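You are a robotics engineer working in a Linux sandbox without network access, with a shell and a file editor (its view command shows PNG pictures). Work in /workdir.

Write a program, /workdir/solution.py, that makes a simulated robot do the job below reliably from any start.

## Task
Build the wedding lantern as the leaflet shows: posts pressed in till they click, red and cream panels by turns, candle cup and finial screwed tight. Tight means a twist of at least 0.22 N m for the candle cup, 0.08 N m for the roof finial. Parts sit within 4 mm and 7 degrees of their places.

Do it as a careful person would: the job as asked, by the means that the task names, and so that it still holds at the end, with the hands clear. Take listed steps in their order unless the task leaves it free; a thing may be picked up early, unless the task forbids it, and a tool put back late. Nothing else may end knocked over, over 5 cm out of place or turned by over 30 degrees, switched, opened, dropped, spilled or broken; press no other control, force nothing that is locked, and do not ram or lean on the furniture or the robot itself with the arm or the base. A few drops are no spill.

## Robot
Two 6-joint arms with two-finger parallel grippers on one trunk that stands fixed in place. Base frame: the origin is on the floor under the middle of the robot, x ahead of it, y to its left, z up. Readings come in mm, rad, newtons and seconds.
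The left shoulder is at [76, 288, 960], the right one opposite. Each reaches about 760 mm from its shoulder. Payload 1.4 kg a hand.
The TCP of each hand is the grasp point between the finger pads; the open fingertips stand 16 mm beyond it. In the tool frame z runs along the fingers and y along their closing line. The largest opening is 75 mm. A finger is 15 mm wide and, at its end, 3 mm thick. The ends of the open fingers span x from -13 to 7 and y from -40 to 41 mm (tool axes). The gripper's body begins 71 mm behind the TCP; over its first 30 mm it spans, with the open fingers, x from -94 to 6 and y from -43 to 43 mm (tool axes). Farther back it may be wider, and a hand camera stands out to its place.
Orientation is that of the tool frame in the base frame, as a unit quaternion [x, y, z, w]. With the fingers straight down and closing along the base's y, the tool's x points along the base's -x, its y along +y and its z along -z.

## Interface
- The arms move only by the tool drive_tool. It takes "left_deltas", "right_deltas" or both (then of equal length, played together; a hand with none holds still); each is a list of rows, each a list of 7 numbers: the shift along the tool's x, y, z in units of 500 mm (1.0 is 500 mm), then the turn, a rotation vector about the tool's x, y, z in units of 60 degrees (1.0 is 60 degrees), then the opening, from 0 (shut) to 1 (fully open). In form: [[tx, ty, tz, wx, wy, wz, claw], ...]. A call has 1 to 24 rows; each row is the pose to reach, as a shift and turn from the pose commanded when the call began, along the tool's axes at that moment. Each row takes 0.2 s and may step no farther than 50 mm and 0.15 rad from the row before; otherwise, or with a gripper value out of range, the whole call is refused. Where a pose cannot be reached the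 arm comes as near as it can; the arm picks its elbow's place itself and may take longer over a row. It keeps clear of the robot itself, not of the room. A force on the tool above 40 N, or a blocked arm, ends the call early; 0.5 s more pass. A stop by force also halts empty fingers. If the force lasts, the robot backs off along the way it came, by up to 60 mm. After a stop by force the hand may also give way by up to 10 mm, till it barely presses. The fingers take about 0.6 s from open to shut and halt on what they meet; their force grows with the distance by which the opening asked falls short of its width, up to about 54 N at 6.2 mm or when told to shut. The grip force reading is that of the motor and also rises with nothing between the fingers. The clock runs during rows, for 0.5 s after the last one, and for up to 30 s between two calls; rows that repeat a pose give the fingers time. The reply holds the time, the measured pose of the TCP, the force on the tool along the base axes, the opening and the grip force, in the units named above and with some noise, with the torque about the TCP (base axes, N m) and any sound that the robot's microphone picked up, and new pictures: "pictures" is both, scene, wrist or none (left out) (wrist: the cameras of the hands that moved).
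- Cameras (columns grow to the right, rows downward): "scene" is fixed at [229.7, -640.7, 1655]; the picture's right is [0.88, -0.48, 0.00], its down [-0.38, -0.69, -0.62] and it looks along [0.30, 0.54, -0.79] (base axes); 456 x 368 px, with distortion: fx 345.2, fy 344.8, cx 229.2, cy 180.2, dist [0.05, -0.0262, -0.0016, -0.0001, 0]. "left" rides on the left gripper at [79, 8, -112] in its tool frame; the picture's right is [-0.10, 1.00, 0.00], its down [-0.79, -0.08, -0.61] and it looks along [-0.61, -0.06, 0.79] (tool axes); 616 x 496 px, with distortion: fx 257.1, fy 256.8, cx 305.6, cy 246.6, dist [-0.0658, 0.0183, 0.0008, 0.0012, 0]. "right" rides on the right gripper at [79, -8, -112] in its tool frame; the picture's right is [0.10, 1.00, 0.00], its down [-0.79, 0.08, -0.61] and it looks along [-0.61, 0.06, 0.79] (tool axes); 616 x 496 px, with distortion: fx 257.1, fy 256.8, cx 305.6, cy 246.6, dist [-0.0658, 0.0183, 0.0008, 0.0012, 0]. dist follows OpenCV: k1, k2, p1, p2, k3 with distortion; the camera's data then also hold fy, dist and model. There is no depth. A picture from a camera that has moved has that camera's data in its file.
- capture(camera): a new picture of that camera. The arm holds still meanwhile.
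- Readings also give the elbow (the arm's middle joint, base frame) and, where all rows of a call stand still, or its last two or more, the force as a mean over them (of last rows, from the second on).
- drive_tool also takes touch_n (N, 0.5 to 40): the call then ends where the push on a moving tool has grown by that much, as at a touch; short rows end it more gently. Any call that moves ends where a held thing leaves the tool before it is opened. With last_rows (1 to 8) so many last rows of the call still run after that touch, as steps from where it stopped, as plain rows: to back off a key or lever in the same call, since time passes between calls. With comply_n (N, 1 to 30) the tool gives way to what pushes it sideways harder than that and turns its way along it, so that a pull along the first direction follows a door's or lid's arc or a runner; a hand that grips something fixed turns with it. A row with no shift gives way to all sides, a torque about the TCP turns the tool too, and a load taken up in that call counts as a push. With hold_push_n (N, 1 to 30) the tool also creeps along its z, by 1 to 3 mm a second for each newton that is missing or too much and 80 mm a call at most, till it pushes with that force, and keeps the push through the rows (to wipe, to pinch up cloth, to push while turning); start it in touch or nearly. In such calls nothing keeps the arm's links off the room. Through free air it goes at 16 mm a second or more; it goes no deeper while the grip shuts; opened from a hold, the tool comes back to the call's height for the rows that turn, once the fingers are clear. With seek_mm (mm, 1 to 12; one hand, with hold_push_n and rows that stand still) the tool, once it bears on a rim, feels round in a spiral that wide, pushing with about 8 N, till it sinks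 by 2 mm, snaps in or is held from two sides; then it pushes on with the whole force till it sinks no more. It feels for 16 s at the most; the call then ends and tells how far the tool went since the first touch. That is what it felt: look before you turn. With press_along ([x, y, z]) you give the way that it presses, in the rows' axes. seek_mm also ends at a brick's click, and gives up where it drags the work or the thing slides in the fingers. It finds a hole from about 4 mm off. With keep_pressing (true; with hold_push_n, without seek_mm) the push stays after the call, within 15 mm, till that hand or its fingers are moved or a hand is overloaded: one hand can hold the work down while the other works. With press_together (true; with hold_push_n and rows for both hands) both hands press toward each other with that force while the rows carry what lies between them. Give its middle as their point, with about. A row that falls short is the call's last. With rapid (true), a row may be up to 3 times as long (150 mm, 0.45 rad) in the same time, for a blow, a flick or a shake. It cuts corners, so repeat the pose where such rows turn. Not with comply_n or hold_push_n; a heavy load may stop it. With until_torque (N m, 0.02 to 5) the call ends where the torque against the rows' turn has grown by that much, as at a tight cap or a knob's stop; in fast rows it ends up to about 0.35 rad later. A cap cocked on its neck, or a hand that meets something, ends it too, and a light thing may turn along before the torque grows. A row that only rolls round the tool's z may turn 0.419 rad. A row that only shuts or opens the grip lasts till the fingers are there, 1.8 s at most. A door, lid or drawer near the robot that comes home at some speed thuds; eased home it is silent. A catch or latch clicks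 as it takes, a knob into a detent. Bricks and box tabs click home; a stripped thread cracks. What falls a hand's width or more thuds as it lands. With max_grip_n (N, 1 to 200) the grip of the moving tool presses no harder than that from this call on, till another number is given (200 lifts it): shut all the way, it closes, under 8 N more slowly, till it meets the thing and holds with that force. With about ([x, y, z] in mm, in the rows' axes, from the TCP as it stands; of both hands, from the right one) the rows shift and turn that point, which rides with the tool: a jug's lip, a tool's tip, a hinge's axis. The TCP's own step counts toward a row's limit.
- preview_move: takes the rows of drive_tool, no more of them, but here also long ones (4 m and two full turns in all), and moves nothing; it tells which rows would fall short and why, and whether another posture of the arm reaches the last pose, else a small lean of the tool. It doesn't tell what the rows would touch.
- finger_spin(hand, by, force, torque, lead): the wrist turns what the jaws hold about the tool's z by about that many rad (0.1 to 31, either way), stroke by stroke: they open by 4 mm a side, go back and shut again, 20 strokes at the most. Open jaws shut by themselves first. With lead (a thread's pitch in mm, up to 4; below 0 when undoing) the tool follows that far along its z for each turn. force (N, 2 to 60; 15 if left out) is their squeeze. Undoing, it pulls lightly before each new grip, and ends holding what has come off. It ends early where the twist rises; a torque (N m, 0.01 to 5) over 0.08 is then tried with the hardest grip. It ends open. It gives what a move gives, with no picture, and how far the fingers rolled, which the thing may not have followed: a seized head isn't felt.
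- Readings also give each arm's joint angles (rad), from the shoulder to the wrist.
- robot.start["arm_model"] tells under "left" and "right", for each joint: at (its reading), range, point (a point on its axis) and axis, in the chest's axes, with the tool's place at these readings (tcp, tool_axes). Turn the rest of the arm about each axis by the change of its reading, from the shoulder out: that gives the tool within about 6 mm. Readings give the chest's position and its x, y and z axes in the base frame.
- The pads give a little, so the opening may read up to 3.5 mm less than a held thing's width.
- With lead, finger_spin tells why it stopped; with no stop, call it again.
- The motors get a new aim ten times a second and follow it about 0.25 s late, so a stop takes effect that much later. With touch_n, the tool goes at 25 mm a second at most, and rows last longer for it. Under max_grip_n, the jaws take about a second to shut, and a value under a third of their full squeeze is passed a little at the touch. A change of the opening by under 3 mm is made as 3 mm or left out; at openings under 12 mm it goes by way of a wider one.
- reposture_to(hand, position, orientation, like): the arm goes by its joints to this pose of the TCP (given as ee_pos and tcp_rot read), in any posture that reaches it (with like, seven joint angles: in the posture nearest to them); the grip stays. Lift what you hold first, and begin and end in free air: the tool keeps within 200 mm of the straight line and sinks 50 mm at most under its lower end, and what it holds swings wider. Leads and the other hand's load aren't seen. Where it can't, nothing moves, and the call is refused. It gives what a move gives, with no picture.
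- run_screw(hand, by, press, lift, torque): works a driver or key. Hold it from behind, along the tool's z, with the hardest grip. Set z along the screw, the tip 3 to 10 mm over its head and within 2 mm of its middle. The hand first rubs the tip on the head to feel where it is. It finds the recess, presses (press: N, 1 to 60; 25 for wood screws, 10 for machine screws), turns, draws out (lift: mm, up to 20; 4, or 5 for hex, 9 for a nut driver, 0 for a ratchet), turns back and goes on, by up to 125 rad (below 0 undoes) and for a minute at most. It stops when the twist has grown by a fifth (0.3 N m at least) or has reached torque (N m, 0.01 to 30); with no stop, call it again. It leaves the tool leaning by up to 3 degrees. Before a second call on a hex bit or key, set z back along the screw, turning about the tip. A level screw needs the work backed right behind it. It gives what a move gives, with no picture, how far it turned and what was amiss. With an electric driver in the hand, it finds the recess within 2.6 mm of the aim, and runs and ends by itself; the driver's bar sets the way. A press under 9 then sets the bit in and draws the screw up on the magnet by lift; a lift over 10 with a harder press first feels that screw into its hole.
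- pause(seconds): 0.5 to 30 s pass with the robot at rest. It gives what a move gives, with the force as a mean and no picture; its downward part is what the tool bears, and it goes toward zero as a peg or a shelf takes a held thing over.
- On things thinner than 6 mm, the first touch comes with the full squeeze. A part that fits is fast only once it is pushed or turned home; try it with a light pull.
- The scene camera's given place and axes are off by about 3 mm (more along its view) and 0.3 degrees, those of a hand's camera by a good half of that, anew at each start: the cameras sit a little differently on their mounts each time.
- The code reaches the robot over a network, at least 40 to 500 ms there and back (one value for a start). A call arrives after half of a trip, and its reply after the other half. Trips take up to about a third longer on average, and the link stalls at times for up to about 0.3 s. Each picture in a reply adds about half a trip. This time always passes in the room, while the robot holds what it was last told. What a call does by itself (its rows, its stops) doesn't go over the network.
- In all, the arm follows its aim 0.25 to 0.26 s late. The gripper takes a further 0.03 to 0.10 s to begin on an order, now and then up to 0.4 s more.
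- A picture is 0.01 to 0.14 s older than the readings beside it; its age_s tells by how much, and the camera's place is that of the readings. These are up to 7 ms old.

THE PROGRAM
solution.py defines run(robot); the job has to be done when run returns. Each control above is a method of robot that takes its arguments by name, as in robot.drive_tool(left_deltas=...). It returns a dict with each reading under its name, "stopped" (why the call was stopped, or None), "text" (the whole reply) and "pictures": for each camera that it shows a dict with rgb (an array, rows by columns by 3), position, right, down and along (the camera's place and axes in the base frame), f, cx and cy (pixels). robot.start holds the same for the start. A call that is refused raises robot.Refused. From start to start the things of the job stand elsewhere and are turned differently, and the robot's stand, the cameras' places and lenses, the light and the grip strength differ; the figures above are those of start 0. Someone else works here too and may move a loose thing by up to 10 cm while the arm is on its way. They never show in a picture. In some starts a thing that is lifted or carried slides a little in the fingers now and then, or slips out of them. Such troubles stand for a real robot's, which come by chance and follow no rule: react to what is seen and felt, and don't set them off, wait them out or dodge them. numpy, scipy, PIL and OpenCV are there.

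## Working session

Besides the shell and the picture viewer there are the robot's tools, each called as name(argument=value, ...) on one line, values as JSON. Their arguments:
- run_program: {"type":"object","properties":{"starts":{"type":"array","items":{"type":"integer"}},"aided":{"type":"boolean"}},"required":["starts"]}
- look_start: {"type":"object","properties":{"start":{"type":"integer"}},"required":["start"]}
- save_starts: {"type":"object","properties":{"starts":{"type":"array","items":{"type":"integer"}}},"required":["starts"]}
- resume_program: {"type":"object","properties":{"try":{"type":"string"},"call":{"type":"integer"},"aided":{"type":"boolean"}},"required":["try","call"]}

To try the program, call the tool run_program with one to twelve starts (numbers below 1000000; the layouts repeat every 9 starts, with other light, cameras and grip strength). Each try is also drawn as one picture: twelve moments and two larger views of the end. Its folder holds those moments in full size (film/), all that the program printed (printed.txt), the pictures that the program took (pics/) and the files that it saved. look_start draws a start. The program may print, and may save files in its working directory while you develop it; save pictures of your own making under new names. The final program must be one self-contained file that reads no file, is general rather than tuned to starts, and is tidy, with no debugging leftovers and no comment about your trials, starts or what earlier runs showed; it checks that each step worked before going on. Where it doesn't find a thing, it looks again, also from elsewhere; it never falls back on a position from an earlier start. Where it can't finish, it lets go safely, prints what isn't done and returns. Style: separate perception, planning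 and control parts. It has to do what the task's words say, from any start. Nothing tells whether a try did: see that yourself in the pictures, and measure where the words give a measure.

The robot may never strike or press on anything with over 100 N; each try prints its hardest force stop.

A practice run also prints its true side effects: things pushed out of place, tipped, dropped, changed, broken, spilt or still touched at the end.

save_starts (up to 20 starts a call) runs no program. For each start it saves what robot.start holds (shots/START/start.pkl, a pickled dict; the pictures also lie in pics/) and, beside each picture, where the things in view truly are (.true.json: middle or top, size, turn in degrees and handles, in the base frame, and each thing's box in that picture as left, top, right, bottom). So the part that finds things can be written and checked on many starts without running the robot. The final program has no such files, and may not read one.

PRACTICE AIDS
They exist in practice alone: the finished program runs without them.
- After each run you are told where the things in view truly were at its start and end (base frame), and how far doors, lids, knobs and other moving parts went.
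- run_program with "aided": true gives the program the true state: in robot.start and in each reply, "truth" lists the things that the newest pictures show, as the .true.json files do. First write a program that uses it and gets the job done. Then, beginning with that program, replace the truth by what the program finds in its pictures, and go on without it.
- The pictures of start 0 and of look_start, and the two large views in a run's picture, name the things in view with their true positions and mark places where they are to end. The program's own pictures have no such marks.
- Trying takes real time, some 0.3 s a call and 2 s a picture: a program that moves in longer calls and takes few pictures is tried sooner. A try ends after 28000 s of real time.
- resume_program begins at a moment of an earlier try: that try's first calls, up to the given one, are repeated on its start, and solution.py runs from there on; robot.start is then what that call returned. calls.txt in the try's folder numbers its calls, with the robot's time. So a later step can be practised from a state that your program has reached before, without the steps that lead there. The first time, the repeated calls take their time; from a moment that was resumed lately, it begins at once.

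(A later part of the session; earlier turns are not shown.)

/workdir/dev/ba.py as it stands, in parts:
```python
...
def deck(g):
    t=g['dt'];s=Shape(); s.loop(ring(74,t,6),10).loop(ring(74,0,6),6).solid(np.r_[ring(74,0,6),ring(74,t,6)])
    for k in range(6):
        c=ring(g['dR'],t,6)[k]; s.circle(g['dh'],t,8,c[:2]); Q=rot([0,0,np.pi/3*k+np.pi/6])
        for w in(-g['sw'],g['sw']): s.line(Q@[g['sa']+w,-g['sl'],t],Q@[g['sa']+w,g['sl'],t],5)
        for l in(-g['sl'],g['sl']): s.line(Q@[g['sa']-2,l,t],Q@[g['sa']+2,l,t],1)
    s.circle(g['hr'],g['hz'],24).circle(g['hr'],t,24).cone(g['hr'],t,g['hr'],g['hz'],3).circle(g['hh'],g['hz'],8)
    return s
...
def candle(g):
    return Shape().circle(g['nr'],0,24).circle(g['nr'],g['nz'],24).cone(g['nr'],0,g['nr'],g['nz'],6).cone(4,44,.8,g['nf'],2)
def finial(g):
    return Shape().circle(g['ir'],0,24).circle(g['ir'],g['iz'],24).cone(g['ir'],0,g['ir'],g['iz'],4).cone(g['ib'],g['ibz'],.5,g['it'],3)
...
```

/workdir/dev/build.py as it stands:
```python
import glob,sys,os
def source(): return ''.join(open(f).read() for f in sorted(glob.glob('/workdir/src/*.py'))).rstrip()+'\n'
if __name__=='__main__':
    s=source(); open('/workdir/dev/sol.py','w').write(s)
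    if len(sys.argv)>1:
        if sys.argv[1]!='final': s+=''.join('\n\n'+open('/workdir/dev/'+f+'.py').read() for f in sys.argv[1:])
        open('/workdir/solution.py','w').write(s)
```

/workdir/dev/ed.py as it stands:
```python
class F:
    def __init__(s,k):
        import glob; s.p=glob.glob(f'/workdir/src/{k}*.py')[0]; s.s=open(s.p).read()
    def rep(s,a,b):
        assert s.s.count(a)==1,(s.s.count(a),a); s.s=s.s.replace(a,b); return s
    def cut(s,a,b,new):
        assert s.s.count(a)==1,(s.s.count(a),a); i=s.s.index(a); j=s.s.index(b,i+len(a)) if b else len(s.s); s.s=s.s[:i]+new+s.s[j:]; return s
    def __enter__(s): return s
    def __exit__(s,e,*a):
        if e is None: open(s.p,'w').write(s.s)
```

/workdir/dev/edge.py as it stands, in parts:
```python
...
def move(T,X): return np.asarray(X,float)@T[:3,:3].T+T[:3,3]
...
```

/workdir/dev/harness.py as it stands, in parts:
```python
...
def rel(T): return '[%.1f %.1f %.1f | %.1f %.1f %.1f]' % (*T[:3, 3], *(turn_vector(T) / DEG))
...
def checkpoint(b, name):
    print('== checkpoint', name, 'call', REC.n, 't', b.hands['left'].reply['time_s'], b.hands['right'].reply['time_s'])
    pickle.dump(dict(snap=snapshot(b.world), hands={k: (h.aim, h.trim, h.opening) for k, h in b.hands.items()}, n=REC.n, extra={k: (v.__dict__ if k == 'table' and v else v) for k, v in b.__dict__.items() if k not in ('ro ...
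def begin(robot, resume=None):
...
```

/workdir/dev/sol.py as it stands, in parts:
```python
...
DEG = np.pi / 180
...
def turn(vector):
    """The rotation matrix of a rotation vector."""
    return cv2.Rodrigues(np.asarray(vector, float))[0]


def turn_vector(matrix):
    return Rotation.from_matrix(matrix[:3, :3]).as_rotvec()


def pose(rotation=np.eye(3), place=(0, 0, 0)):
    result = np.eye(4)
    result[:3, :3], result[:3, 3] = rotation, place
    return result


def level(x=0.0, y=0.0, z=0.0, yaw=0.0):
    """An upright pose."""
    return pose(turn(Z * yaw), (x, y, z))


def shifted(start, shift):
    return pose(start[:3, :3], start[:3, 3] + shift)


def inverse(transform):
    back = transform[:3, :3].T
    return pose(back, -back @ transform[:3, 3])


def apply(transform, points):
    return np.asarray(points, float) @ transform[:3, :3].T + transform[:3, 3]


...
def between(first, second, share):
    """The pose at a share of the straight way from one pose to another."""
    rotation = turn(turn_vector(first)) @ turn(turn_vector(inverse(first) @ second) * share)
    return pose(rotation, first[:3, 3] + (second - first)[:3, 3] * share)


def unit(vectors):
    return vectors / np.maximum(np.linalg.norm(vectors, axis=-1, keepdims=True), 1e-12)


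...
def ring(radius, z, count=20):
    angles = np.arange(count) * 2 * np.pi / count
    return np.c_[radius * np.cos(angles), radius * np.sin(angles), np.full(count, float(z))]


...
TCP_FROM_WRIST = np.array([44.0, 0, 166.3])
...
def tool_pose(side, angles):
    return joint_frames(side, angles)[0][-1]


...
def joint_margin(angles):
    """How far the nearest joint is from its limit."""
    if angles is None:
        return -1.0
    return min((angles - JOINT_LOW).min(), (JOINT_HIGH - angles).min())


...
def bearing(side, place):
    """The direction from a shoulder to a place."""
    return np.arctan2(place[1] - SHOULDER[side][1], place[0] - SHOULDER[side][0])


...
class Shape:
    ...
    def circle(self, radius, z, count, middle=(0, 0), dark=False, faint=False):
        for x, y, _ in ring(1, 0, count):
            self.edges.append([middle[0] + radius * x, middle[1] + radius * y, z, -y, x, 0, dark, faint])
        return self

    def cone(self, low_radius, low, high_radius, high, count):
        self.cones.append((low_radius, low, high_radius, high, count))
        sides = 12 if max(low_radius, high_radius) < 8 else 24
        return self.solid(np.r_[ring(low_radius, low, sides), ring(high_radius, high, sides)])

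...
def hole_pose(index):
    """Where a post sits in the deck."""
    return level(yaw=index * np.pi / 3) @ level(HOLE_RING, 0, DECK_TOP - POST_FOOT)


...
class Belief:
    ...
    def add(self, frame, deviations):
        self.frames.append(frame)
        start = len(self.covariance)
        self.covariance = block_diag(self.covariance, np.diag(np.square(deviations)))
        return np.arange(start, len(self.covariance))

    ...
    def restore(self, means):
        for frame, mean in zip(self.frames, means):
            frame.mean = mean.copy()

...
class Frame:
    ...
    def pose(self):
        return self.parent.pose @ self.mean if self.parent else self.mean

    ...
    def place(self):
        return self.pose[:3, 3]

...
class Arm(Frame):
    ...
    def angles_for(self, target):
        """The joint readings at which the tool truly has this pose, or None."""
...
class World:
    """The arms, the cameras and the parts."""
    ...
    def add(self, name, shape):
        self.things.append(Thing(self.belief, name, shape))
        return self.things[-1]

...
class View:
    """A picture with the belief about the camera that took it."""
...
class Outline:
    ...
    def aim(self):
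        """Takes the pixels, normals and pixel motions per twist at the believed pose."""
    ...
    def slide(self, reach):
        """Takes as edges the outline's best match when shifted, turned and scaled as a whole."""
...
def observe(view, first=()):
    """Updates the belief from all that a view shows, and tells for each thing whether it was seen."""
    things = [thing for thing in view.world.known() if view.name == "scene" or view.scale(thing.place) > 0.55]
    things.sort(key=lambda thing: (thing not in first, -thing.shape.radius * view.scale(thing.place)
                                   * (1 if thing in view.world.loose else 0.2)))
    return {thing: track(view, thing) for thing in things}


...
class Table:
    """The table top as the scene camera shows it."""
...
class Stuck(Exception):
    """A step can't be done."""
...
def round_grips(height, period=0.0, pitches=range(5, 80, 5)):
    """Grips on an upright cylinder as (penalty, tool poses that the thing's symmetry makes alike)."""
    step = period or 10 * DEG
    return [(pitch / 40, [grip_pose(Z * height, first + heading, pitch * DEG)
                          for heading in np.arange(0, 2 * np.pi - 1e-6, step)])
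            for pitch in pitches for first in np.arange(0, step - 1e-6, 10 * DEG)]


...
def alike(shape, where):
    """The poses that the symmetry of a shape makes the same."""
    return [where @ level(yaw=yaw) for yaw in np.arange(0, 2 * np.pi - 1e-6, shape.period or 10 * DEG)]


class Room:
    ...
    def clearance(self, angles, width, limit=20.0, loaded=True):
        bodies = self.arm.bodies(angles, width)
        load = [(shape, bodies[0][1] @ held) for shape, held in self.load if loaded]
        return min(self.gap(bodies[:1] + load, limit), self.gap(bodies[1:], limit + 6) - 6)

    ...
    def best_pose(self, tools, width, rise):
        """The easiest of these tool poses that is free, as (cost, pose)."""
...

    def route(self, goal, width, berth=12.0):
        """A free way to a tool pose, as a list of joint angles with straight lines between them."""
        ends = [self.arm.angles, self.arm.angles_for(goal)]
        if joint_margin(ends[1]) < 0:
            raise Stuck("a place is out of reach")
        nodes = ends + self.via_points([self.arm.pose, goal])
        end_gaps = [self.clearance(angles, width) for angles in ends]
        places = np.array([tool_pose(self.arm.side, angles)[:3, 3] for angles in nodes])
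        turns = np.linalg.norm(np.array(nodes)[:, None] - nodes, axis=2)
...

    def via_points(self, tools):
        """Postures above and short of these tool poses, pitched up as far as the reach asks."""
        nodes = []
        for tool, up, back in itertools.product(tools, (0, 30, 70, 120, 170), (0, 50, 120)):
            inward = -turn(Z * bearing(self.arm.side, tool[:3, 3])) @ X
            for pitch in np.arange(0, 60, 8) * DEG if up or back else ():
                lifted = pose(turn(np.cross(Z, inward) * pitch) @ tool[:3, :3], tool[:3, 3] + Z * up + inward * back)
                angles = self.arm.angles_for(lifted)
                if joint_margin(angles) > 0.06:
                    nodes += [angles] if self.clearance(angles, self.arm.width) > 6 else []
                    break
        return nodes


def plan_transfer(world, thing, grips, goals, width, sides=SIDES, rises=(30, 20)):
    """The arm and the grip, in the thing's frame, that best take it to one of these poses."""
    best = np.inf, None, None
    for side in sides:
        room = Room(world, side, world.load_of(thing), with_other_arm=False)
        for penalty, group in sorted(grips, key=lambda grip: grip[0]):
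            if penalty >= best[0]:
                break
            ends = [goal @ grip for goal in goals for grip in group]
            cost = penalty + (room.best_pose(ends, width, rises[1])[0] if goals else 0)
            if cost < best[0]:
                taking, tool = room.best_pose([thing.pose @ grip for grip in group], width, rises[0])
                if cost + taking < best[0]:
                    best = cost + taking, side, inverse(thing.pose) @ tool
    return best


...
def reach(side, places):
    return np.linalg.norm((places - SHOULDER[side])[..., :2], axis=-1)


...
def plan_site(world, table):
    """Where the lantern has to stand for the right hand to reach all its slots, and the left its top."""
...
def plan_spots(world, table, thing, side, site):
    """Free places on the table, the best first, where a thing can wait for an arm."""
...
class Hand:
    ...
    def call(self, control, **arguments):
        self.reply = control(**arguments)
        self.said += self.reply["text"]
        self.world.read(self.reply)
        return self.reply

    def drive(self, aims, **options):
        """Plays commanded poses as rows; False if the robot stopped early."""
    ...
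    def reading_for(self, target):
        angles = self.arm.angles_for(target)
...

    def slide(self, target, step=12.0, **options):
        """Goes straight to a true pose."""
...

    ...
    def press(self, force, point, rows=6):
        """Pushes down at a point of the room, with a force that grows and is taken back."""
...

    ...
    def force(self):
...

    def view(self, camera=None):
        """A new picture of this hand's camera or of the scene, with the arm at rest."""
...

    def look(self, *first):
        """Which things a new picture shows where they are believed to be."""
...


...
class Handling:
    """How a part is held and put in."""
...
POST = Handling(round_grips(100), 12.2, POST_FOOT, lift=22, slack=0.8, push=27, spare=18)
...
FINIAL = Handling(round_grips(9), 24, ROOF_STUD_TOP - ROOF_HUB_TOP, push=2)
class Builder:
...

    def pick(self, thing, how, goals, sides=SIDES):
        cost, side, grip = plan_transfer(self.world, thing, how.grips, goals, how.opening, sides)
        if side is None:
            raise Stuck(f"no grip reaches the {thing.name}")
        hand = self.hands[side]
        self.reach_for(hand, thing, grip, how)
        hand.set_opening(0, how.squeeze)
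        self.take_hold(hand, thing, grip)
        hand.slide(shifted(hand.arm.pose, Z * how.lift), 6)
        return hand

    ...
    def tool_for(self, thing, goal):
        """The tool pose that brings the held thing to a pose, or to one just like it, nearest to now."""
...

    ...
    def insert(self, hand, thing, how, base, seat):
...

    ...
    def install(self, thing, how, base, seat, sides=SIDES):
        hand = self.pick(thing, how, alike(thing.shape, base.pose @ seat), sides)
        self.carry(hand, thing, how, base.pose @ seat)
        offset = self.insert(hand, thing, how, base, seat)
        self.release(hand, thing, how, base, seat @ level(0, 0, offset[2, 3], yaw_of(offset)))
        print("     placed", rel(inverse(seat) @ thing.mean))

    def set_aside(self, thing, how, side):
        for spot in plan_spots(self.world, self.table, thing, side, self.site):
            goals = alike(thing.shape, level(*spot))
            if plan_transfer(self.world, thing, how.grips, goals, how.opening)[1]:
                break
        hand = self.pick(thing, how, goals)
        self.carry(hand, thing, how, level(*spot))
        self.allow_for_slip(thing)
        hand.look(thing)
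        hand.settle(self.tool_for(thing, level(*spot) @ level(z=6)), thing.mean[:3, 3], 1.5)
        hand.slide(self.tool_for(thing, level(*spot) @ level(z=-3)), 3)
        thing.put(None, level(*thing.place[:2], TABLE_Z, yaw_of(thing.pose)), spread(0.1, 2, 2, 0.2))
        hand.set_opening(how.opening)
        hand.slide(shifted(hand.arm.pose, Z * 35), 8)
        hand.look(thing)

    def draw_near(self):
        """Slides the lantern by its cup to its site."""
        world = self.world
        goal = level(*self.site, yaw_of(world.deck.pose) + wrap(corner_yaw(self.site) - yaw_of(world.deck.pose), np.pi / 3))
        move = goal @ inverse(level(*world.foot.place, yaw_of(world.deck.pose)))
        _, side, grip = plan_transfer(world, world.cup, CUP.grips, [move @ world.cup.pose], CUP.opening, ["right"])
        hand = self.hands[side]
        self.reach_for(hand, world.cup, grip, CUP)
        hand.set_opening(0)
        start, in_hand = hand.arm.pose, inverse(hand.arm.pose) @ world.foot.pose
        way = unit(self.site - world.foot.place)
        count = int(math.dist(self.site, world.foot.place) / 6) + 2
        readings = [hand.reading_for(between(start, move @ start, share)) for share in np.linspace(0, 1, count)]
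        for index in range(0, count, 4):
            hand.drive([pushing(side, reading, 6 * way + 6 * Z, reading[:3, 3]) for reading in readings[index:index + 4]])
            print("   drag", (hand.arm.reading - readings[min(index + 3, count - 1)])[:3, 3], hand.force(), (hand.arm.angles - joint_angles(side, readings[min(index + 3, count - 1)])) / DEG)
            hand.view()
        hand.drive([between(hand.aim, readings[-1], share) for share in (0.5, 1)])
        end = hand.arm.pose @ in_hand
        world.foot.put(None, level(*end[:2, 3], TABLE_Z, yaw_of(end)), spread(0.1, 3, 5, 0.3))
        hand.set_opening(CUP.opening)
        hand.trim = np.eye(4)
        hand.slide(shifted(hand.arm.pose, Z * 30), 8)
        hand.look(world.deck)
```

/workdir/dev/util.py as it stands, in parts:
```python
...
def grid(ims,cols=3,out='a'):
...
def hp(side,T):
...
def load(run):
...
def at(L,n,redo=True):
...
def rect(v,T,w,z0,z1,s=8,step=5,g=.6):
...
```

```bash
cd /workdir/dev && cat > t4.py <<'E'
from util import *
import pickle,glob,sys
run,prev,cp,side=int(sys.argv[1]),int(sys.argv[2]),sys.argv[3],sys.argv[4]
L=load(run); c=pickle.load(open(glob.glob('/workdir/runs/%03d_*/cp_%s.pkl'%(prev,cp))[0],'rb')); aim=c['hands'][side][0]; n=c['n']
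pa=pr=aim
f=lambda v:' '.join('%6.2f'%x for x in v)
for k,a,r in L['calls']:
    n+=1
    if side+'_deltas' not in a: continue
    d=np.array(a[side+'_deltas'][-1]); aim=aim@pose(turn(d[3:6]*60*DEG),d[:3]*500)
    rd=pose(Rotation.from_quat(r[side+'_tcp_rot']).as_matrix(), r[side+'_ee_pos'])
    if r['stopped']: aim=rd
    R=turn(-Z*bearing(side,rd[:3,3])); D=lambda A,B:np.r_[R@(A-B)[:3,3],R@turn_vector(A@inverse(B))/DEG]
    qj=np.delete(r[side+'_joint angles'],2)
    print(n,len(a[side+'_deltas']),'aim step',f(D(aim,pa)[:3]),'| read step',f(D(rd,pr)[:3]),'| lag',f(D(rd,aim)),'| fk',f(D(tool_pose(side,qj),rd)[:3]))
    pa,pr=aim,rd
E
python3 t4.py 13 11 tight right | sed -n 2,36p
```

```text
260 1 aim step   0.00   0.00   0.00 | read step   0.00   0.00  -0.50 | lag  -1.39   0.19  -3.04  -0.04   0.21   0.02 | fk   0.09   0.28  -0.08
261 11 aim step -115.63  87.41 -52.87 | read step -115.16  86.46 -51.00 | lag  -0.88  -0.56  -1.17   0.09   0.36   0.01 | fk   0.35   0.29   0.18
262 1 aim step   0.00   0.00   0.00 | read step  -0.08   0.05  -0.10 | lag  -0.97  -0.50  -1.27   0.12   0.46   0.02 | fk   0.44   0.24   0.28
263 4 aim step   5.17  -0.27 -29.11 | read step   5.51  -0.66 -26.90 | lag  -0.63  -0.90   0.94  -0.05   0.30  -0.08 | fk  -0.41  -0.31  -0.22
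264 1 aim step   0.00   0.00   0.00 | read step   0.02   0.22   0.10 | lag  -0.60  -0.68   1.04  -0.08   0.31   0.02 | fk  -0.44  -0.54  -0.32
265 1 aim step  -1.46   0.04  -1.84 | read step  -1.86   0.24  -2.90 | lag  -1.01  -0.48  -0.01   0.08   0.26  -0.07 | fk   0.41   0.15   0.51
266 1 aim step   0.60   0.28   0.02 | read step   0.16   0.25   0.00 | lag  -1.45  -0.50  -0.03   0.13   0.41  -0.11 | fk  -0.10  -0.10  -0.39
267 1 aim step   0.51   0.13   0.02 | read step   1.78   1.11  -0.20 | lag  -0.18   0.49  -0.25   0.06  -0.16  -0.11 | fk  -0.33   0.17  -0.38
268 1 aim step   0.00   0.00   0.00 | read step  -0.45  -1.26  -0.40 | lag  -0.62  -0.77  -0.65  -0.10   0.04  -0.19 | fk  -0.40   0.48  -0.33
269 4 aim step  -0.14  -0.92  19.16 | read step  -0.92   0.23  18.20 | lag  -1.40   0.39  -1.61  -0.10   0.29  -0.04 | fk  -0.37   0.26  -0.23
270 16 aim step 124.65 -71.56  85.49 | read step 125.25 -72.70  86.70 | lag  -0.84  -0.97  -0.40  -0.04  -0.23  -0.12 | fk  -0.15  -0.40  -0.13
271 1 aim step   0.00   0.00   0.00 | read step  -0.04  -0.09   0.20 | lag  -0.88  -1.07  -0.20  -0.04  -0.23  -0.12 | fk  -0.11  -0.31  -0.33
272 1 aim step  -0.83   2.09  -7.74 | read step  -1.11   2.68  -7.90 | lag  -1.17  -0.47  -0.36   0.00  -0.18   0.29 | fk  -0.27   0.42  -0.05
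273 1 aim step   0.73   0.22   0.27 | read step   1.15   0.37   0.70 | lag  -0.74  -0.33   0.07   0.04  -0.11  -0.03 | fk  -0.43  -0.07  -0.65
274 1 aim step   0.00   0.00   0.00 | read step  -0.26  -0.10  -0.50 | lag  -1.01  -0.43  -0.43  -0.06   0.02  -0.05 | fk   0.18   0.03  -0.25
275 1 aim step   1.49  -4.86   1.14 | read step   1.27  -3.83   0.00 | lag  -1.22   0.59  -1.57   0.25   0.27   0.23 | fk  -0.11  -0.56   0.08
276 1 aim step   0.22  -0.53   0.85 | read step   0.59  -0.91   1.10 | lag  -0.86   0.22  -1.32   0.06   0.30   0.13 | fk   0.20  -0.58  -0.18
277 1 aim step   0.00   0.00   0.00 | read step   0.45   0.02   0.90 | lag  -0.41   0.24  -0.42   0.04   0.16   0.16 | fk  -0.14  -0.60   0.56
278 1 aim step   1.26  -1.81   0.71 | read step   0.13  -1.47  -1.00 | lag  -1.54   0.58  -2.13  -0.10   0.49   0.11 | fk  -0.36   0.03   0.25
279 1 aim step   0.37  -0.21   0.57 | read step   1.81  -1.10   2.80 | lag  -0.10  -0.31   0.11   0.09   0.13   0.08 | fk  -0.08   0.77   0.33
280 1 aim step  -0.72   2.84  -1.13 | read step  -1.55   2.96  -4.10 | lag  -0.92  -0.18  -2.86   0.13   0.31   0.06 | fk  -0.04  -0.65  -0.02
281 1 aim step   0.00   0.00   0.00 | read step  -0.59   0.15   0.70 | lag  -1.51  -0.04  -2.16  -0.10   0.23  -0.01 | fk  -0.05  -0.53  -0.05
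282 1 aim step   0.21  -2.24   1.29 | read step   1.68  -1.92   3.40 | lag  -0.05   0.28  -0.05  -0.19   0.18   0.09 | fk   0.24  -0.48   0.39
283 1 aim step  -0.57  -0.19  -1.28 | read step  -1.90  -0.38  -3.30 | lag  -1.38   0.09  -2.07   0.01   0.27   0.11 | fk   0.16  -0.01   0.04
284 1 aim step   0.54   2.35   0.67 | read step   1.57   1.61   2.20 | lag  -0.35  -0.65  -0.53  -0.11   0.08  -0.04 | fk   0.15  -0.12  -0.40
285 1 aim step   0.00   0.00   0.00 | read step  -0.08   0.58   0.00 | lag  -0.43  -0.07  -0.53   0.01   0.18  -0.01 | fk   0.05  -0.69  -0.31
286 1 aim step   0.17  -2.69  -0.48 | read step  -0.94  -2.43  -2.20 | lag  -1.53   0.19  -2.25  -0.03   0.43   0.04 | fk  -0.41  -0.11  -0.44
287 1 aim step   0.53  -0.30   0.76 | read step   2.35  -0.36   2.90 | lag   0.29   0.13  -0.12   0.06   0.22   0.09 | fk   0.22   0.22   0.54
288 1 aim step  -0.94  -0.06  -1.05 | read step  -2.68  -0.16  -3.20 | lag  -1.45   0.04  -2.27   0.05   0.40   0.08 | fk   0.28   0.40   0.10
289 1 aim step   0.00   0.00   0.00 | read step  -0.09   0.04  -0.40 | lag  -1.54   0.08  -2.67   0.17   0.50   0.12 | fk  -0.08   0.36   0.33
290 1 aim step   0.32  -0.23   1.47 | read step   1.26  -0.11   2.90 | lag  -0.60   0.21  -1.24  -0.16   0.36  -0.16 | fk   0.21   0.21   0.20
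291 1 aim step   0.00   0.00   0.00 | read step   0.28  -0.12   1.40 | lag  -0.32   0.09   0.16  -0.10   0.21   0.01 | fk   0.09   0.24  -0.10
292 1 aim step  -0.15  -0.07  -0.65 | read step  -0.60   0.37  -0.90 | lag  -0.78   0.53  -0.09  -0.27   0.16  -0.24 | fk   0.46  -0.04   0.75
293 1 aim step   0.01  -0.22  -0.81 | read step   0.35  -0.70  -1.40 | lag  -0.43   0.05  -0.68  -0.36   0.12   0.04 | fk  -0.26  -0.49  -0.17
294 1 aim step  -0.22   0.21   0.02 | read step  -0.20   0.30  -0.30 | lag  -0.41   0.14  -1.00  -0.37  -0.18   0.18 | fk   0.25  -0.29   0.93
```

```bash
cd /workdir/dev && cat > t2.py <<'E'
from util import *
L=load(13); ims=[]
for n in (262,264,277,302):
    v=at(L,n,False); w=v.world; T=w.candle.pose
    if n==302: T=w.cup.pose@level(z=15)
    im=rect(v,T,26,-16,66,s=8,step=5,g=1)
    e=apply(inverse(T),v.camera.place); d=unit(np.r_[-e[:2],0]); s=np.cross(d,Z)
    for z in (0,40):
        for p in ring(15.5,z,24):
            q=e+(p-e)*(-e@d)/((p-e)@d); cv2.circle(im,(int((q@s+26)*8),int((66-q[2])*8)),2,(0,255,0),-1)
    ims.append(im)
grid(ims,4)
E
python3 t2.py
```

```text
(no output)
```

View /workdir/view/a.png

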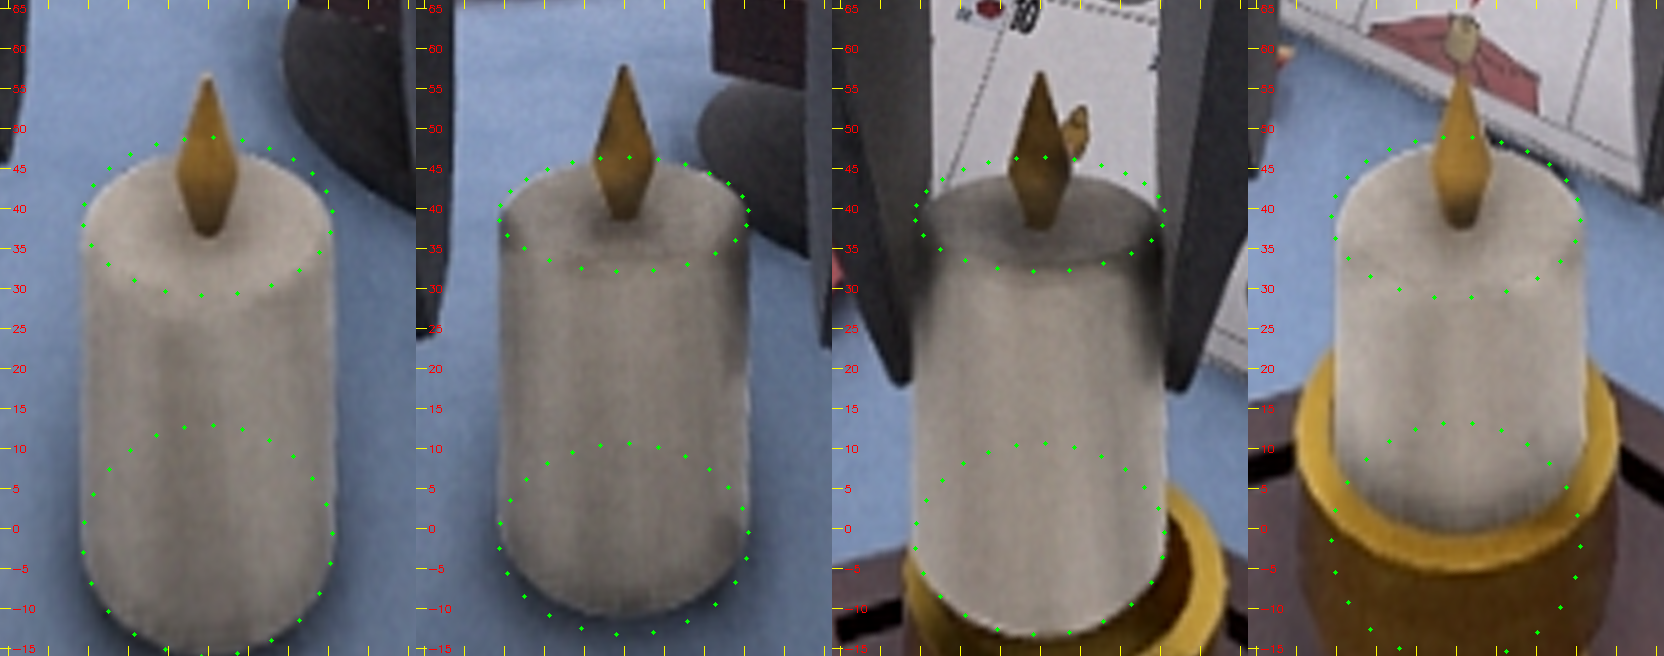

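```bash
cd /workdir/dev && cat > t2.py <<'E'
from ed import F
with F('b') as f:
    f.rep('circle(15.5, 40, 24).cone(15.5, 0, 15.5, 40, 6)','circle(15.4, 38, 24).cone(15.5, 0, 15.4, 38, 6)')
    f.rep('shape.cone(4, 44, 0.8, 57, 2)','shape.cone(1.8, 38, 3.8, 45, 1).cone(3.8, 45, 0.5, 56, 3)')
with F('c') as f:
    f.rep('[1.0] * 3, 0.05 * DEG, 0.1 * DEG]','[1.0] * 3, 0.04 * DEG, 0.15 * DEG]')
    f.rep('np.zeros(24), 0.14 * DEG, 0]','np.zeros(24), 0.19 * DEG, 0]')
    f.rep('''        if abs(self.mean[self.SLACK]) > abs(self.mean[self.PLAY]) + 0.05 * DEG:
''','''        if abs(step) > DEG:
            self.mean[self.SLACK] = covariance[slack] = covariance[:, slack] = 0
            covariance[slack, slack] = self.mean[self.PLAY] ** 2
        elif abs(self.mean[self.SLACK]) > abs(self.mean[self.PLAY]) + 0.05 * DEG:
''')
    f.rep('''only at the ends of the play."""''','''only at the ends of the play.

        After a long step the arm coasts on, to anywhere in the play.
        """''')
    f.rep('''        if abs(step) > 0.03 * DEG:
            angles[0] += self.mean[self.SLACK] + np.sign(step) * abs(self.mean[self.PLAY])
''','''        if abs(step) > 0.03 * DEG:
            angles[0] += self.mean[self.SLACK] + np.sign(step) * abs(self.mean[self.PLAY]) * (abs(step) < DEG)
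''')
with F('e') as f:
    f.rep('return 6 * max(0.3 - margin, 0) + 0.15','return 6 * max(0.3 - margin, 0) + 2 * max(1.05 - high[2], 0) + 0.15')
with F('f') as f:
    f.cut('''            for row in rows[first:first + 24][:-1]:''','''            self.call(self.robot.drive_tool''','')
    f.cut('    def miss(self, target, point):','    def press(','''    def leant(self, target, point):
        """The target, leant a little about a point on the tool if that spares the first joint a move."""
        wrist, pivot = apply(target, -TCP_FROM_WRIST), apply(target, point)
        across = turn(Z * bearing(self.side, wrist)) @ Y
        lever = wrist - pivot
        angle = (apply(self.arm.pose, -TCP_FROM_WRIST) - wrist) @ across / np.linalg.norm(np.cross(lever, across))
        if abs(angle) > 0.9 * DEG:
            return target
        return level(*pivot) @ pose(turn(unit(np.cross(lever, across)) * angle)) @ level(*-pivot) @ target

    def learn_lag(self):
        """Averages how far the tool rests off its command; it hunts round that place."""
        self.trim = between(self.trim, inverse(self.arm.reading) @ self.aim, 0.3)

    def miss(self, target, point):
        """How far the command would have to move a point on the tool to reach a true pose; height counts less."""
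        aim = self.reading_for(target) @ self.trim
        turned = np.linalg.norm(turn_vector(inverse(aim) @ self.aim))
        return max(np.linalg.norm((apply(aim, point) - apply(self.aim, point)) * [1, 1, 0.3]), turned / DEG * 0.7)

    def settle(self, target, point=np.zeros(3)):
        """Makes a small, exact move in free air."""
        self.slide(self.leant(target, point), 4)
        self.learn_lag()

''')
    f.rep('''        return self.drive(aims)
''','''        self.drive(aims)
        self.learn_lag()
''')
with F('g') as f:
    f.rep('''        hand.slide(thing.pose @ grip, 8)
        hand.look(thing)
        hand.settle(thing.pose @ grip, tolerance=0.8, tries=3)
''','''        hand.learn_lag()
        hand.slide(shifted(thing.pose @ grip, Z * 3), 8)
        hand.look(thing)
        hand.learn_lag()
        hand.settle(thing.pose @ grip)
''')
    f.cut('''            tool = self.tool_for(thing, base.pose @ target)
''','''    def offset_in_contact''','''            hand.learn_lag()
            tool, tip = self.tool_for(thing, base.pose @ target), thing.mean[:3, 3]
            miss = hand.miss(hand.leant(tool, tip), tip)
            print("     miss %.2f" % miss, rel(inverse(base.pose @ target) @ thing.pose), "slack %.2f" % (hand.arm.mean[25] / DEG))
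            if miss < slack:
                break
            hand.settle(tool, tip)

''')
    f.rep('hand.slide(self.tool_for(thing, base.pose @ seat @ level(z=-2)), 2.5)','hand.slide(hand.leant(self.tool_for(thing, base.pose @ seat @ level(z=-2)), thing.mean[:3, 3]), 2.5)')
    f.rep('thing.mean[:3, 3], 1.5)','thing.mean[:3, 3])')
    f.rep('FINIAL = Handling(round_grips(9)','FINIAL = Handling(round_grips(11.5)')
    f.rep('round_grips(31), 31','round_grips(29), 31')
E
python3 t2.py; python3 build.py; cat > t2.py <<'E'
from util import *
import pickle,glob
c=pickle.load(open(glob.glob('/workdir/runs/013_*/cp_candle.pkl')[0],'rb')); w=World(c['start']); restore(w,c['snap'])
t=time.time(); r=plan_transfer(w,w.finial,FINIAL.grips,[],FINIAL.opening); print(r[:2],hp(r[1],w.finial.pose@r[2]) if r[1] else '',time.time()-t)
T=Table(View(World(c['start']),'scene',c['start']['pictures']['scene'])); site=plan_site(w,T)
for spot in plan_spots(w,T,w.finial,'right',site):
    t=time.time(); r=plan_transfer(w,w.finial,FINIAL.grips,alike(w.finial.shape,level(*spot)),FINIAL.opening); print(spot,r[:2],time.time()-t)
E
python3 t2.py
```

```text
(np.float64(0.548097916911991), 'right') h+2 p5 0.5399909019470215
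[475.  85. 740.] (np.float64(2.0688869219838377), 'right') 27.379436254501343
[515.  85. 740.] (np.float64(2.2206198478444263), 'right') 25.505517721176147
[480. 125. 740.] (np.float64(2.222827590803126), 'right') 24.22501254081726
[ 680. -230.  740.] (np.float64(3.8091975774494986), 'right') 13.86600637435913
[ 680. -270.  740.] (inf, None) 14.078458547592163
[ 680. -190.  740.] (np.float64(2.649871239729167), 'right') 13.670964241027832
[555.  75. 740.] (np.float64(2.3543253449338803), 'right') 22.093626499176025
[ 680. -310.  740.] (inf, None) 14.401963233947754
```

```bash
cd /workdir/dev && cat > t3b.py <<'E'
from ed import F
with F('e') as f:
    f.rep('def plan_transfer(world, thing, grips, goals, width','def plan_transfer(world, thing, grips, goal, width')
    f.rep('that best take it to one of these poses."""','that best take it to a pose or one just like it."""')
    f.rep('''            ends = [goal @ grip for goal in goals for grip in group]
            cost = penalty + (room.best_pose(ends, width, rises[1])[0] if goals else 0)
''','''            cost = penalty + room.best_pose([goal @ grip for grip in group], width, rises[1])[0]
''')
with F('g') as f:
    f.rep('def pick(self, thing, how, goals,','def pick(self, thing, how, goal,')
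    f.rep('how.grips, goals, how.opening, sides)','how.grips, goal, how.opening, sides)')
    f.rep('self.pick(thing, how, alike(thing.shape, base.pose @ seat), sides)','self.pick(thing, how, base.pose @ seat, sides)')
    f.rep('''            goals = alike(thing.shape, level(*spot))
            if plan_transfer(self.world, thing, how.grips, goals, how.opening)[1]:''','''            if plan_transfer(self.world, thing, how.grips, level(*spot), how.opening)[1]:''')
    f.rep('hand = self.pick(thing, how, goals)','hand = self.pick(thing, how, level(*spot))')
    f.rep('[move @ world.cup.pose]','move @ world.cup.pose')
E
python3 t3b.py; cat > x.py <<'E'
def tr(h, *names): return [(t['name'], t['centre'], t['yaw']) for t in h.reply.get('truth', []) if any(n in t['name'] for n in names)]
def script(robot):
    b = begin(robot, (13, 'candle')); w = b.world; h = b.hands['right']
    for a in w.arms.values(): a.mean[24] = .19 * DEG
    for k in range(12):
        h.drive([h.aim]); print('hold', h.reply['time_s'], (h.arm.reading - h.aim)[:3, 3], h.force())
    print('ASIDE'); b.set_aside(w.finial, FINIAL, 'right')
    checkpoint(b, 'aside')
    print('DRAG'); b.draw_near(); print(tr(h, 'deck'), rel(w.deck.pose))
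    checkpoint(b, 'near')
    order = sorted(range(6), key=lambda i: -reach('right', (w.deck.pose @ hole_pose(i))[:3, 3]))
    print('POST'); b.install(w.posts[0], POST, w.deck, hole_pose(order[0]), ['right']); print(h.pressed['text']); print(tr(h, 'post'))
    checkpoint(b, 'post')
E
python3 build.py harness x
```

```text
(no output)
```

resume_program(try="013_start0", call=302, aided=true)

```text
start 0: the program ran to its end; ended at 449 s after 26 calls; force stops 0; side effects: none; picture: runs/014_start0/film.png
truly, at the start (base frame, mm): lantern deck middle [533.0, 154.0, 756.0], turned -98.0 degrees; battery candle middle [460.0, -56.0, 768.0], turned -119.0 degrees; wedding panel middle [477.0, -225.0, 803.0], turned -90.0 degrees; blossom panel middle [476.0, -387.0, 803.0], turned -90.0 degrees; wedding panel middle [477.0, -279.0, 803.0], turned -90.0 degrees; blossom panel middle [476.0, -441.0, 803.0], turned -90.0 degrees; wedding panel middle [476.0, -333.0, 803.0], turned -90.0 degrees; blossom panel middle [475.0, -495.0, 803.0], turned -90.0 degrees; lantern crown middle [661.0, 361.0, 748.0], turned -98.0 degrees; lantern roof middle [696.0, 180.0, 772.0], turned -96.0 degrees; candle cup middle [493.0, 36.0, 754.0], turned -108.0 degrees; lantern post middle [548.0, -226.0, 818.0], turned -90.0 degrees; lantern post middle [548.0, -280.0, 818.0], turned -90.0 degrees; lantern post middle [547.0, -334.0, 818.0], turned -90.0 degrees; lantern post middle [547.0, -388.0, 818.0], turned -90.0 degrees; lantern post middle [547.0, -442.0, 818.0], turned -90.0 degrees
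truly, at the end (base frame, mm): lantern deck middle [600.0, -67.0, 786.0], turned -93.0 degrees; battery candle middle [600.0, -67.0, 846.0], turned -117.0 degrees; wedding panel middle [477.0, -225.0, 803.0], turned -90.0 degrees; blossom panel middle [476.0, -387.0, 803.0], turned -90.0 degrees; wedding panel middle [477.0, -279.0, 803.0], turned -90.0 degrees; blossom panel middle [476.0, -441.0, 803.0], turned -90.0 degrees; wedding panel middle [476.0, -333.0, 803.0], turned -90.0 degrees; blossom panel middle [475.0, -495.0, 803.0], turned -90.0 degrees; lantern crown middle [661.0, 361.0, 748.0], turned -98.0 degrees; lantern roof middle [696.0, 180.0, 772.0], turned -96.0 degrees; candle cup middle [600.0, -67.0, 817.0], turned -108.0 degrees; lantern post middle [548.0, -226.0, 818.0], turned -90.0 degrees; lantern post middle [548.0, -280.0, 818.0], turned -90.0 degrees; lantern post middle [547.0, -334.0, 818.0], turned -90.0 degrees; lantern post middle [547.0, -388.0, 818.0], turned -90.0 degrees; lantern post middle [547.0, -442.0, 818.0], turned -90.0 degrees
hold 416.5 [ 1.1 -0.9 -0.5] [-4.4 -2.4 -1.1]
hold 417.2 [ 1.1 -0.9 -0.5] [-4.6 -1.8 -1. ]
hold 418.0 [ 1.1 -0.9 -0.5] [-3.9 -1.5 -1.3]
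hold 418.8 [ 1.1 -0.9 -0.5] [-4.4 -2.1 -0.5]
hold 419.5 [ 1.1 -0.9 -0.5] [-4.4 -2.2 -1.5]
hold 420.3 [ 1.1 -0.9 -0.5] [-4.6 -1.8 -1.4]
hold 421.1 [ 1.1 -0.9 -0.5] [-4.  -1.8 -1.2]
hold 421.8 [ 1.1 -0.9 -0.5] [-2.7 -1.6  0. ]
hold 422.6 [ 1.1 -0.9 -0.5] [-3.8 -2.1 -1. ]
hold 423.4 [ 1.1 -0.9 -0.5] [-3.8 -2.  -1.4]
hold 424.1 [ 1.1 -0.9 -0.5] [-4.  -1.8 -0.3]
hold 424.9 [ 1.1 -0.9 -0.5] [-4.7 -2.1 -1. ]
ASIDE
  look #316 right finial True n48 a0.88 d[ 0.5  2.1 -1.1] seen 7 missed [] 0.3s
  look #318 right finial True n48 a0.84 d[-1.1  0.5 -1.7] seen 6 missed [] 0.3s
  look #323 right finial True n31 a0.88 d[0.  0.  0.2] seen 4 missed ['foot'] 0.2s
  look #328 right finial True n48 a0.95 d[-0.5  1.3  1.5] seen 4 missed ['foot'] 0.2s
== checkpoint aside call 328 t 0.0 449.2
DRAG
Traceback (most recent call last):
  File "solution.py", line 1681, in run
    try: script(robot)
         ~~~~~~^^^^^^^
  File "solution.py", line 1694, in script
    print('DRAG'); b.draw_near(); print(tr(h, 'deck'), rel(w.deck.pose))
                   ~~~~~~~~~~~^^
  File "solution.py", line 1599, in draw_near
    self.reach_for(hand, world.cup, grip, CUP)
    ~~~~~~~~~~~~~~^^^^^^^^^^^^^^^^^^^^^^^^^^^^
  File "solution.py", line 1485, in reach_for
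    hand.travel(shifted(thing.pose @ grip, Z * 30))
    ~~~~~~~~~~~^^^^^^^^^^^^^^^^^^^^^^^^^^^^^^^^^^^^
  File "solution.py", line 1342, in travel
    way = Room(self.world, self.side).route(target, max(self.opening, self.arm.width))
  File "solution.py", line 1175, in route
    raise Stuck("there is no free way for the arm")
<run_path>.Stuck: there is no free way for the arm
```

```bash
cd /workdir && cut -c1-220 runs/014_start0/printed.txt
```

```text
hold 416.5 [ 1.1 -0.9 -0.5] [-4.4 -2.4 -1.1]
hold 417.2 [ 1.1 -0.9 -0.5] [-4.6 -1.8 -1. ]
hold 418.0 [ 1.1 -0.9 -0.5] [-3.9 -1.5 -1.3]
hold 418.8 [ 1.1 -0.9 -0.5] [-4.4 -2.1 -0.5]
hold 419.5 [ 1.1 -0.9 -0.5] [-4.4 -2.2 -1.5]
hold 420.3 [ 1.1 -0.9 -0.5] [-4.6 -1.8 -1.4]
hold 421.1 [ 1.1 -0.9 -0.5] [-4.  -1.8 -1.2]
hold 421.8 [ 1.1 -0.9 -0.5] [-2.7 -1.6  0. ]
hold 422.6 [ 1.1 -0.9 -0.5] [-3.8 -2.1 -1. ]
hold 423.4 [ 1.1 -0.9 -0.5] [-3.8 -2.  -1.4]
hold 424.1 [ 1.1 -0.9 -0.5] [-4.  -1.8 -0.3]
hold 424.9 [ 1.1 -0.9 -0.5] [-4.7 -2.1 -1. ]
ASIDE
  look #316 right finial True n48 a0.88 d[ 0.5  2.1 -1.1] seen 7 missed [] 0.3s
  look #318 right finial True n48 a0.84 d[-1.1  0.5 -1.7] seen 6 missed [] 0.3s
  look #323 right finial True n31 a0.88 d[0.  0.  0.2] seen 4 missed ['foot'] 0.2s
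  look #328 right finial True n48 a0.95 d[-0.5  1.3  1.5] seen 4 missed ['foot'] 0.2s
== checkpoint aside call 328 t 0.0 449.2
DRAG
Traceback (most recent call last):
  File "solution.py", line 1681, in run
    try: script(robot)
         ~~~~~~^^^^^^^
  File "solution.py", line 1694, in script
    print('DRAG'); b.draw_near(); print(tr(h, 'deck'), rel(w.deck.pose))
                   ~~~~~~~~~~~^^
  File "solution.py", line 1599, in draw_near
    self.reach_for(hand, world.cup, grip, CUP)
    ~~~~~~~~~~~~~~^^^^^^^^^^^^^^^^^^^^^^^^^^^^
  File "solution.py", line 1485, in reach_for
    hand.travel(shifted(thing.pose @ grip, Z * 30))
    ~~~~~~~~~~~^^^^^^^^^^^^^^^^^^^^^^^^^^^^^^^^^^^^
  File "solution.py", line 1342, in travel
    way = Room(self.world, self.side).route(target, max(self.opening, self.arm.width))
  File "solution.py", line 1175, in route
    raise Stuck("there is no free way for the arm")
<run_path>.Stuck: there is no free way for the arm
```

```bash
cd /workdir/dev && cat > t3b.py <<'E'
from ed import F
with F('e') as f:
    f.cut('    def route(self, goal','    def via_points','''    def route(self, goal, width):
        """A free way to a tool pose, as a list of joint angles with straight lines between them."""
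        ends = [self.arm.angles, self.arm.angles_for(goal)]
        if joint_margin(ends[1]) < 0:
            raise Stuck("a place is out of reach")
        for nodes in (ends, ends + self.via_points([self.arm.pose, goal])):
            for berth in (12.0,) if nodes is ends else (12.0, 7.0, 3.5):
                way = self.shortest_way(nodes, width, berth)
                if way:
                    return way
        raise Stuck("there is no free way for the arm")

    def shortest_way(self, nodes, width, berth):
        """A way from the first node to the second that keeps a berth, or less of it near its ends."""
        end_gaps = np.array([self.clearance(angles, width, berth) for angles in nodes[:2]])
        end_gaps = np.minimum(0.7 * end_gaps, end_gaps - 0.7)
        places = np.array([tool_pose(self.arm.side, angles)[:3, 3] for angles in nodes])
        turns = np.linalg.norm(np.array(nodes)[:, None] - nodes, axis=2)
        lengths = np.linalg.norm(places[:, None] - places, axis=2) + 100 * turns + 30

        def is_free(first, second):
            count = int(lengths[first, second] / 14) + 2
            for share in sorted(np.linspace(0, 1, count), key=lambda share: abs(share - 0.5)):
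                angles = nodes[first] + share * (nodes[second] - nodes[first])
                away = np.linalg.norm(tool_pose(self.arm.side, angles)[:3, 3] - places[:2], axis=1)
                if self.clearance(angles, width, berth + 1) < min(berth, (end_gaps + away * berth / 90).min()):
                    return False
            return True

        checked = set()
        while True:
            distances, before = dijkstra(lengths, indices=0, return_predecessors=True)
            if np.isinf(distances[1]):
                return None
            way = [1]
            while way[0] != 0:
                way.insert(0, before[way[0]])
            for leg in zip(way, way[1:]):
                if leg not in checked and not is_free(*leg):
                    lengths[leg] = lengths[leg[::-1]] = np.inf
                    break
                checked.add(leg)
            else:
                return [nodes[index] for index in way]

''')
    f.rep('''        for nodes in (ends, ends + self.via_points([self.arm.pose, goal])):
            for berth in (12.0,) if nodes is ends else (12.0, 7.0, 3.5):
                way = self.shortest_way(nodes, width, berth)
                if way:
                    return way
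''','''        if self.shortest_way(ends, width, 12.0):
            return ends
        nodes = ends + self.via_points([self.arm.pose, goal])
        for berth in (12.0, 7.0, 3.5):
            way = self.shortest_way(nodes, width, berth)
            if way:
                return way
''')
with F('d') as f:
    f.rep('''    things.sort(key''','''    if view.world.deck.parent is view.world.foot:
        things = [thing for thing in things if thing is not view.world.foot]
    things.sort(key''')
E
python3 t3b.py; cat > x.py <<'E'
def tr(h, *names): return [(t['name'], t['centre'], t['yaw']) for t in h.reply.get('truth', []) if any(n in t['name'] for n in names)]
def script(robot):
    b = begin(robot, (14, 'aside')); w = b.world; h = b.hands['right']
    print('DRAG'); b.draw_near(); print(tr(h, 'deck'), rel(w.deck.pose))
    checkpoint(b, 'near')
    order = sorted(range(6), key=lambda i: -reach('right', (w.deck.pose @ hole_pose(i))[:3, 3]))
    print('POST'); b.install(w.posts[0], POST, w.deck, hole_pose(order[0]), ['right']); print(h.pressed['text']); print(tr(h, 'post'))
    checkpoint(b, 'post')
E
python3 build.py harness x
```

```text
(no output)
```

resume_program(try="014_start0", call=328, aided=true)

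```text
start 0: the program ran to its end; ended at 479 s after 22 calls; force stops 0; side effects: lant candle is still touched; picture: runs/015_start0/film.png
truly, at the start (base frame, mm): lantern deck middle [533.0, 154.0, 756.0], turned -98.0 degrees; battery candle middle [460.0, -56.0, 768.0], turned -119.0 degrees; wedding panel middle [477.0, -225.0, 803.0], turned -90.0 degrees; blossom panel middle [476.0, -387.0, 803.0], turned -90.0 degrees; wedding panel middle [477.0, -279.0, 803.0], turned -90.0 degrees; blossom panel middle [476.0, -441.0, 803.0], turned -90.0 degrees; wedding panel middle [476.0, -333.0, 803.0], turned -90.0 degrees; blossom panel middle [475.0, -495.0, 803.0], turned -90.0 degrees; lantern crown middle [661.0, 361.0, 748.0], turned -98.0 degrees; lantern roof middle [696.0, 180.0, 772.0], turned -96.0 degrees; candle cup middle [493.0, 36.0, 754.0], turned -108.0 degrees; lantern post middle [548.0, -226.0, 818.0], turned -90.0 degrees; lantern post middle [548.0, -280.0, 818.0], turned -90.0 degrees; lantern post middle [547.0, -334.0, 818.0], turned -90.0 degrees; lantern post middle [547.0, -388.0, 818.0], turned -90.0 degrees; lantern post middle [547.0, -442.0, 818.0], turned -90.0 degrees
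truly, at the end (base frame, mm): lantern deck middle [504.0, -76.0, 786.0], turned -95.0 degrees; battery candle middle [569.0, -220.0, 897.0], turned -128.0 degrees; wedding panel middle [477.0, -225.0, 803.0], turned -90.0 degrees; blossom panel middle [476.0, -387.0, 803.0], turned -90.0 degrees; wedding panel middle [477.0, -279.0, 803.0], turned -90.0 degrees; blossom panel middle [476.0, -441.0, 803.0], turned -90.0 degrees; wedding panel middle [476.0, -333.0, 803.0], turned -90.0 degrees; blossom panel middle [475.0, -495.0, 803.0], turned -90.0 degrees; lantern crown middle [661.0, 361.0, 748.0], turned -98.0 degrees; lantern roof middle [696.0, 180.0, 772.0], turned -96.0 degrees; candle cup middle [504.0, -76.0, 817.0], turned -111.0 degrees; lantern post middle [556.0, -235.0, 819.0], turned -93.0 degrees; lantern post middle [548.0, -280.0, 818.0], turned -90.0 degrees; lantern post middle [547.0, -334.0, 818.0], turned -90.0 degrees; lantern post middle [547.0, -388.0, 818.0], turned -90.0 degrees; lantern post middle [547.0, -442.0, 818.0], turned -90.0 degrees
DRAG
  look #330 right candle cup True n71 a0.97 d[-1.   0.  -0.8] seen 4 missed ['finial'] 0.3s
  look #332 right candle cup True n74 a0.95 d[-0.2  0.4 -0.6] seen 4 missed [] 0.2s
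   drag [0.7 0.9 1.5] [ 2.5 -0.6 -1.4] [ 0.  -0.2  0.2 -0.5  0.1  0.7]
   drag [1.7 2.  2.5] [12.1  3.4  0.4] [-0.  -0.3  0.4 -1.  -0.5 -0.1]
   drag [1.  2.1 2.6] [9.6 2.7 0.5] [-0.  -0.3  0.3 -0.8 -0.5 -0.2]
   drag [1.9 2.5 3.1] [11.8  3.   0.2] [ 0.1 -0.4  0.4 -1.1 -0.   0.1]
   drag [3.1 2.6 2.7] [10.3  2.5  0.3] [ 0.  -0.  -0.2 -0.7 -0.3 -0.2]
  look #348 right deck True n198 a0.99 d[-1.2 -0.3  1.9] seen 6 missed [] 0.2s
[('lantern deck', [504.0, -76.0, 786.0], -95.0)] [493.8 -77.1 770.0 | -0.0 0.3 25.1]
== checkpoint near call 348 t 0.0 473.8
POST
  look #350 right post 1 False n59 a0.20 d[-2.3 -3.  -1.5] seen 3 missed ['post 1', 'candle', 'post 3'] 0.2s
Traceback (most recent call last):
  File "solution.py", line 1693, in run
    try: script(robot)
         ~~~~~~^^^^^^^
  File "solution.py", line 1704, in script
    print('POST'); b.install(w.posts[0], POST, w.deck, hole_pose(order[0]), ['right']); print(h.pressed['text']); print(tr(h, 'post'))
                   ~~~~~~~~~^^^^^^^^^^^^^^^^^^^^^^^^^^^^^^^^^^^^^^^^^^^^^^^^^^^^^^^^^^
  File "solution.py", line 1583, in install
    hand = self.pick(thing, how, base.pose @ seat, sides)
  File "solution.py", line 1512, in pick
    self.reach_for(hand, thing, grip, how)
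    ~~~~~~~~~~~~~~^^^^^^^^^^^^^^^^^^^^^^^^
  File "solution.py", line 1500, in reach_for
    raise Stuck(f"the {thing.name} is gone")
<run_path>.Stuck: the post 1 is gone
```

```bash
cd /workdir && cut -c1-220 runs/015_start0/printed.txt
```

```text
DRAG
  look #330 right candle cup True n71 a0.97 d[-1.   0.  -0.8] seen 4 missed ['finial'] 0.3s
  look #332 right candle cup True n74 a0.95 d[-0.2  0.4 -0.6] seen 4 missed [] 0.2s
   drag [0.7 0.9 1.5] [ 2.5 -0.6 -1.4] [ 0.  -0.2  0.2 -0.5  0.1  0.7]
   drag [1.7 2.  2.5] [12.1  3.4  0.4] [-0.  -0.3  0.4 -1.  -0.5 -0.1]
   drag [1.  2.1 2.6] [9.6 2.7 0.5] [-0.  -0.3  0.3 -0.8 -0.5 -0.2]
   drag [1.9 2.5 3.1] [11.8  3.   0.2] [ 0.1 -0.4  0.4 -1.1 -0.   0.1]
   drag [3.1 2.6 2.7] [10.3  2.5  0.3] [ 0.  -0.  -0.2 -0.7 -0.3 -0.2]
  look #348 right deck True n198 a0.99 d[-1.2 -0.3  1.9] seen 6 missed [] 0.2s
[('lantern deck', [504.0, -76.0, 786.0], -95.0)] [493.8 -77.1 770.0 | -0.0 0.3 25.1]
== checkpoint near call 348 t 0.0 473.8
POST
  look #350 right post 1 False n59 a0.20 d[-2.3 -3.  -1.5] seen 3 missed ['post 1', 'candle', 'post 3'] 0.2s
Traceback (most recent call last):
  File "solution.py", line 1693, in run
    try: script(robot)
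         ~~~~~~^^^^^^^
  File "solution.py", line 1704, in script
    print('POST'); b.install(w.posts[0], POST, w.deck, hole_pose(order[0]), ['right']); print(h.pressed['text']); print(tr(h, 'post'))
                   ~~~~~~~~~^^^^^^^^^^^^^^^^^^^^^^^^^^^^^^^^^^^^^^^^^^^^^^^^^^^^^^^^^^
  File "solution.py", line 1583, in install
    hand = self.pick(thing, how, base.pose @ seat, sides)
  File "solution.py", line 1512, in pick
    self.reach_for(hand, thing, grip, how)
    ~~~~~~~~~~~~~~^^^^^^^^^^^^^^^^^^^^^^^^
  File "solution.py", line 1500, in reach_for
    raise Stuck(f"the {thing.name} is gone")
<run_path>.Stuck: the post 1 is gone
```

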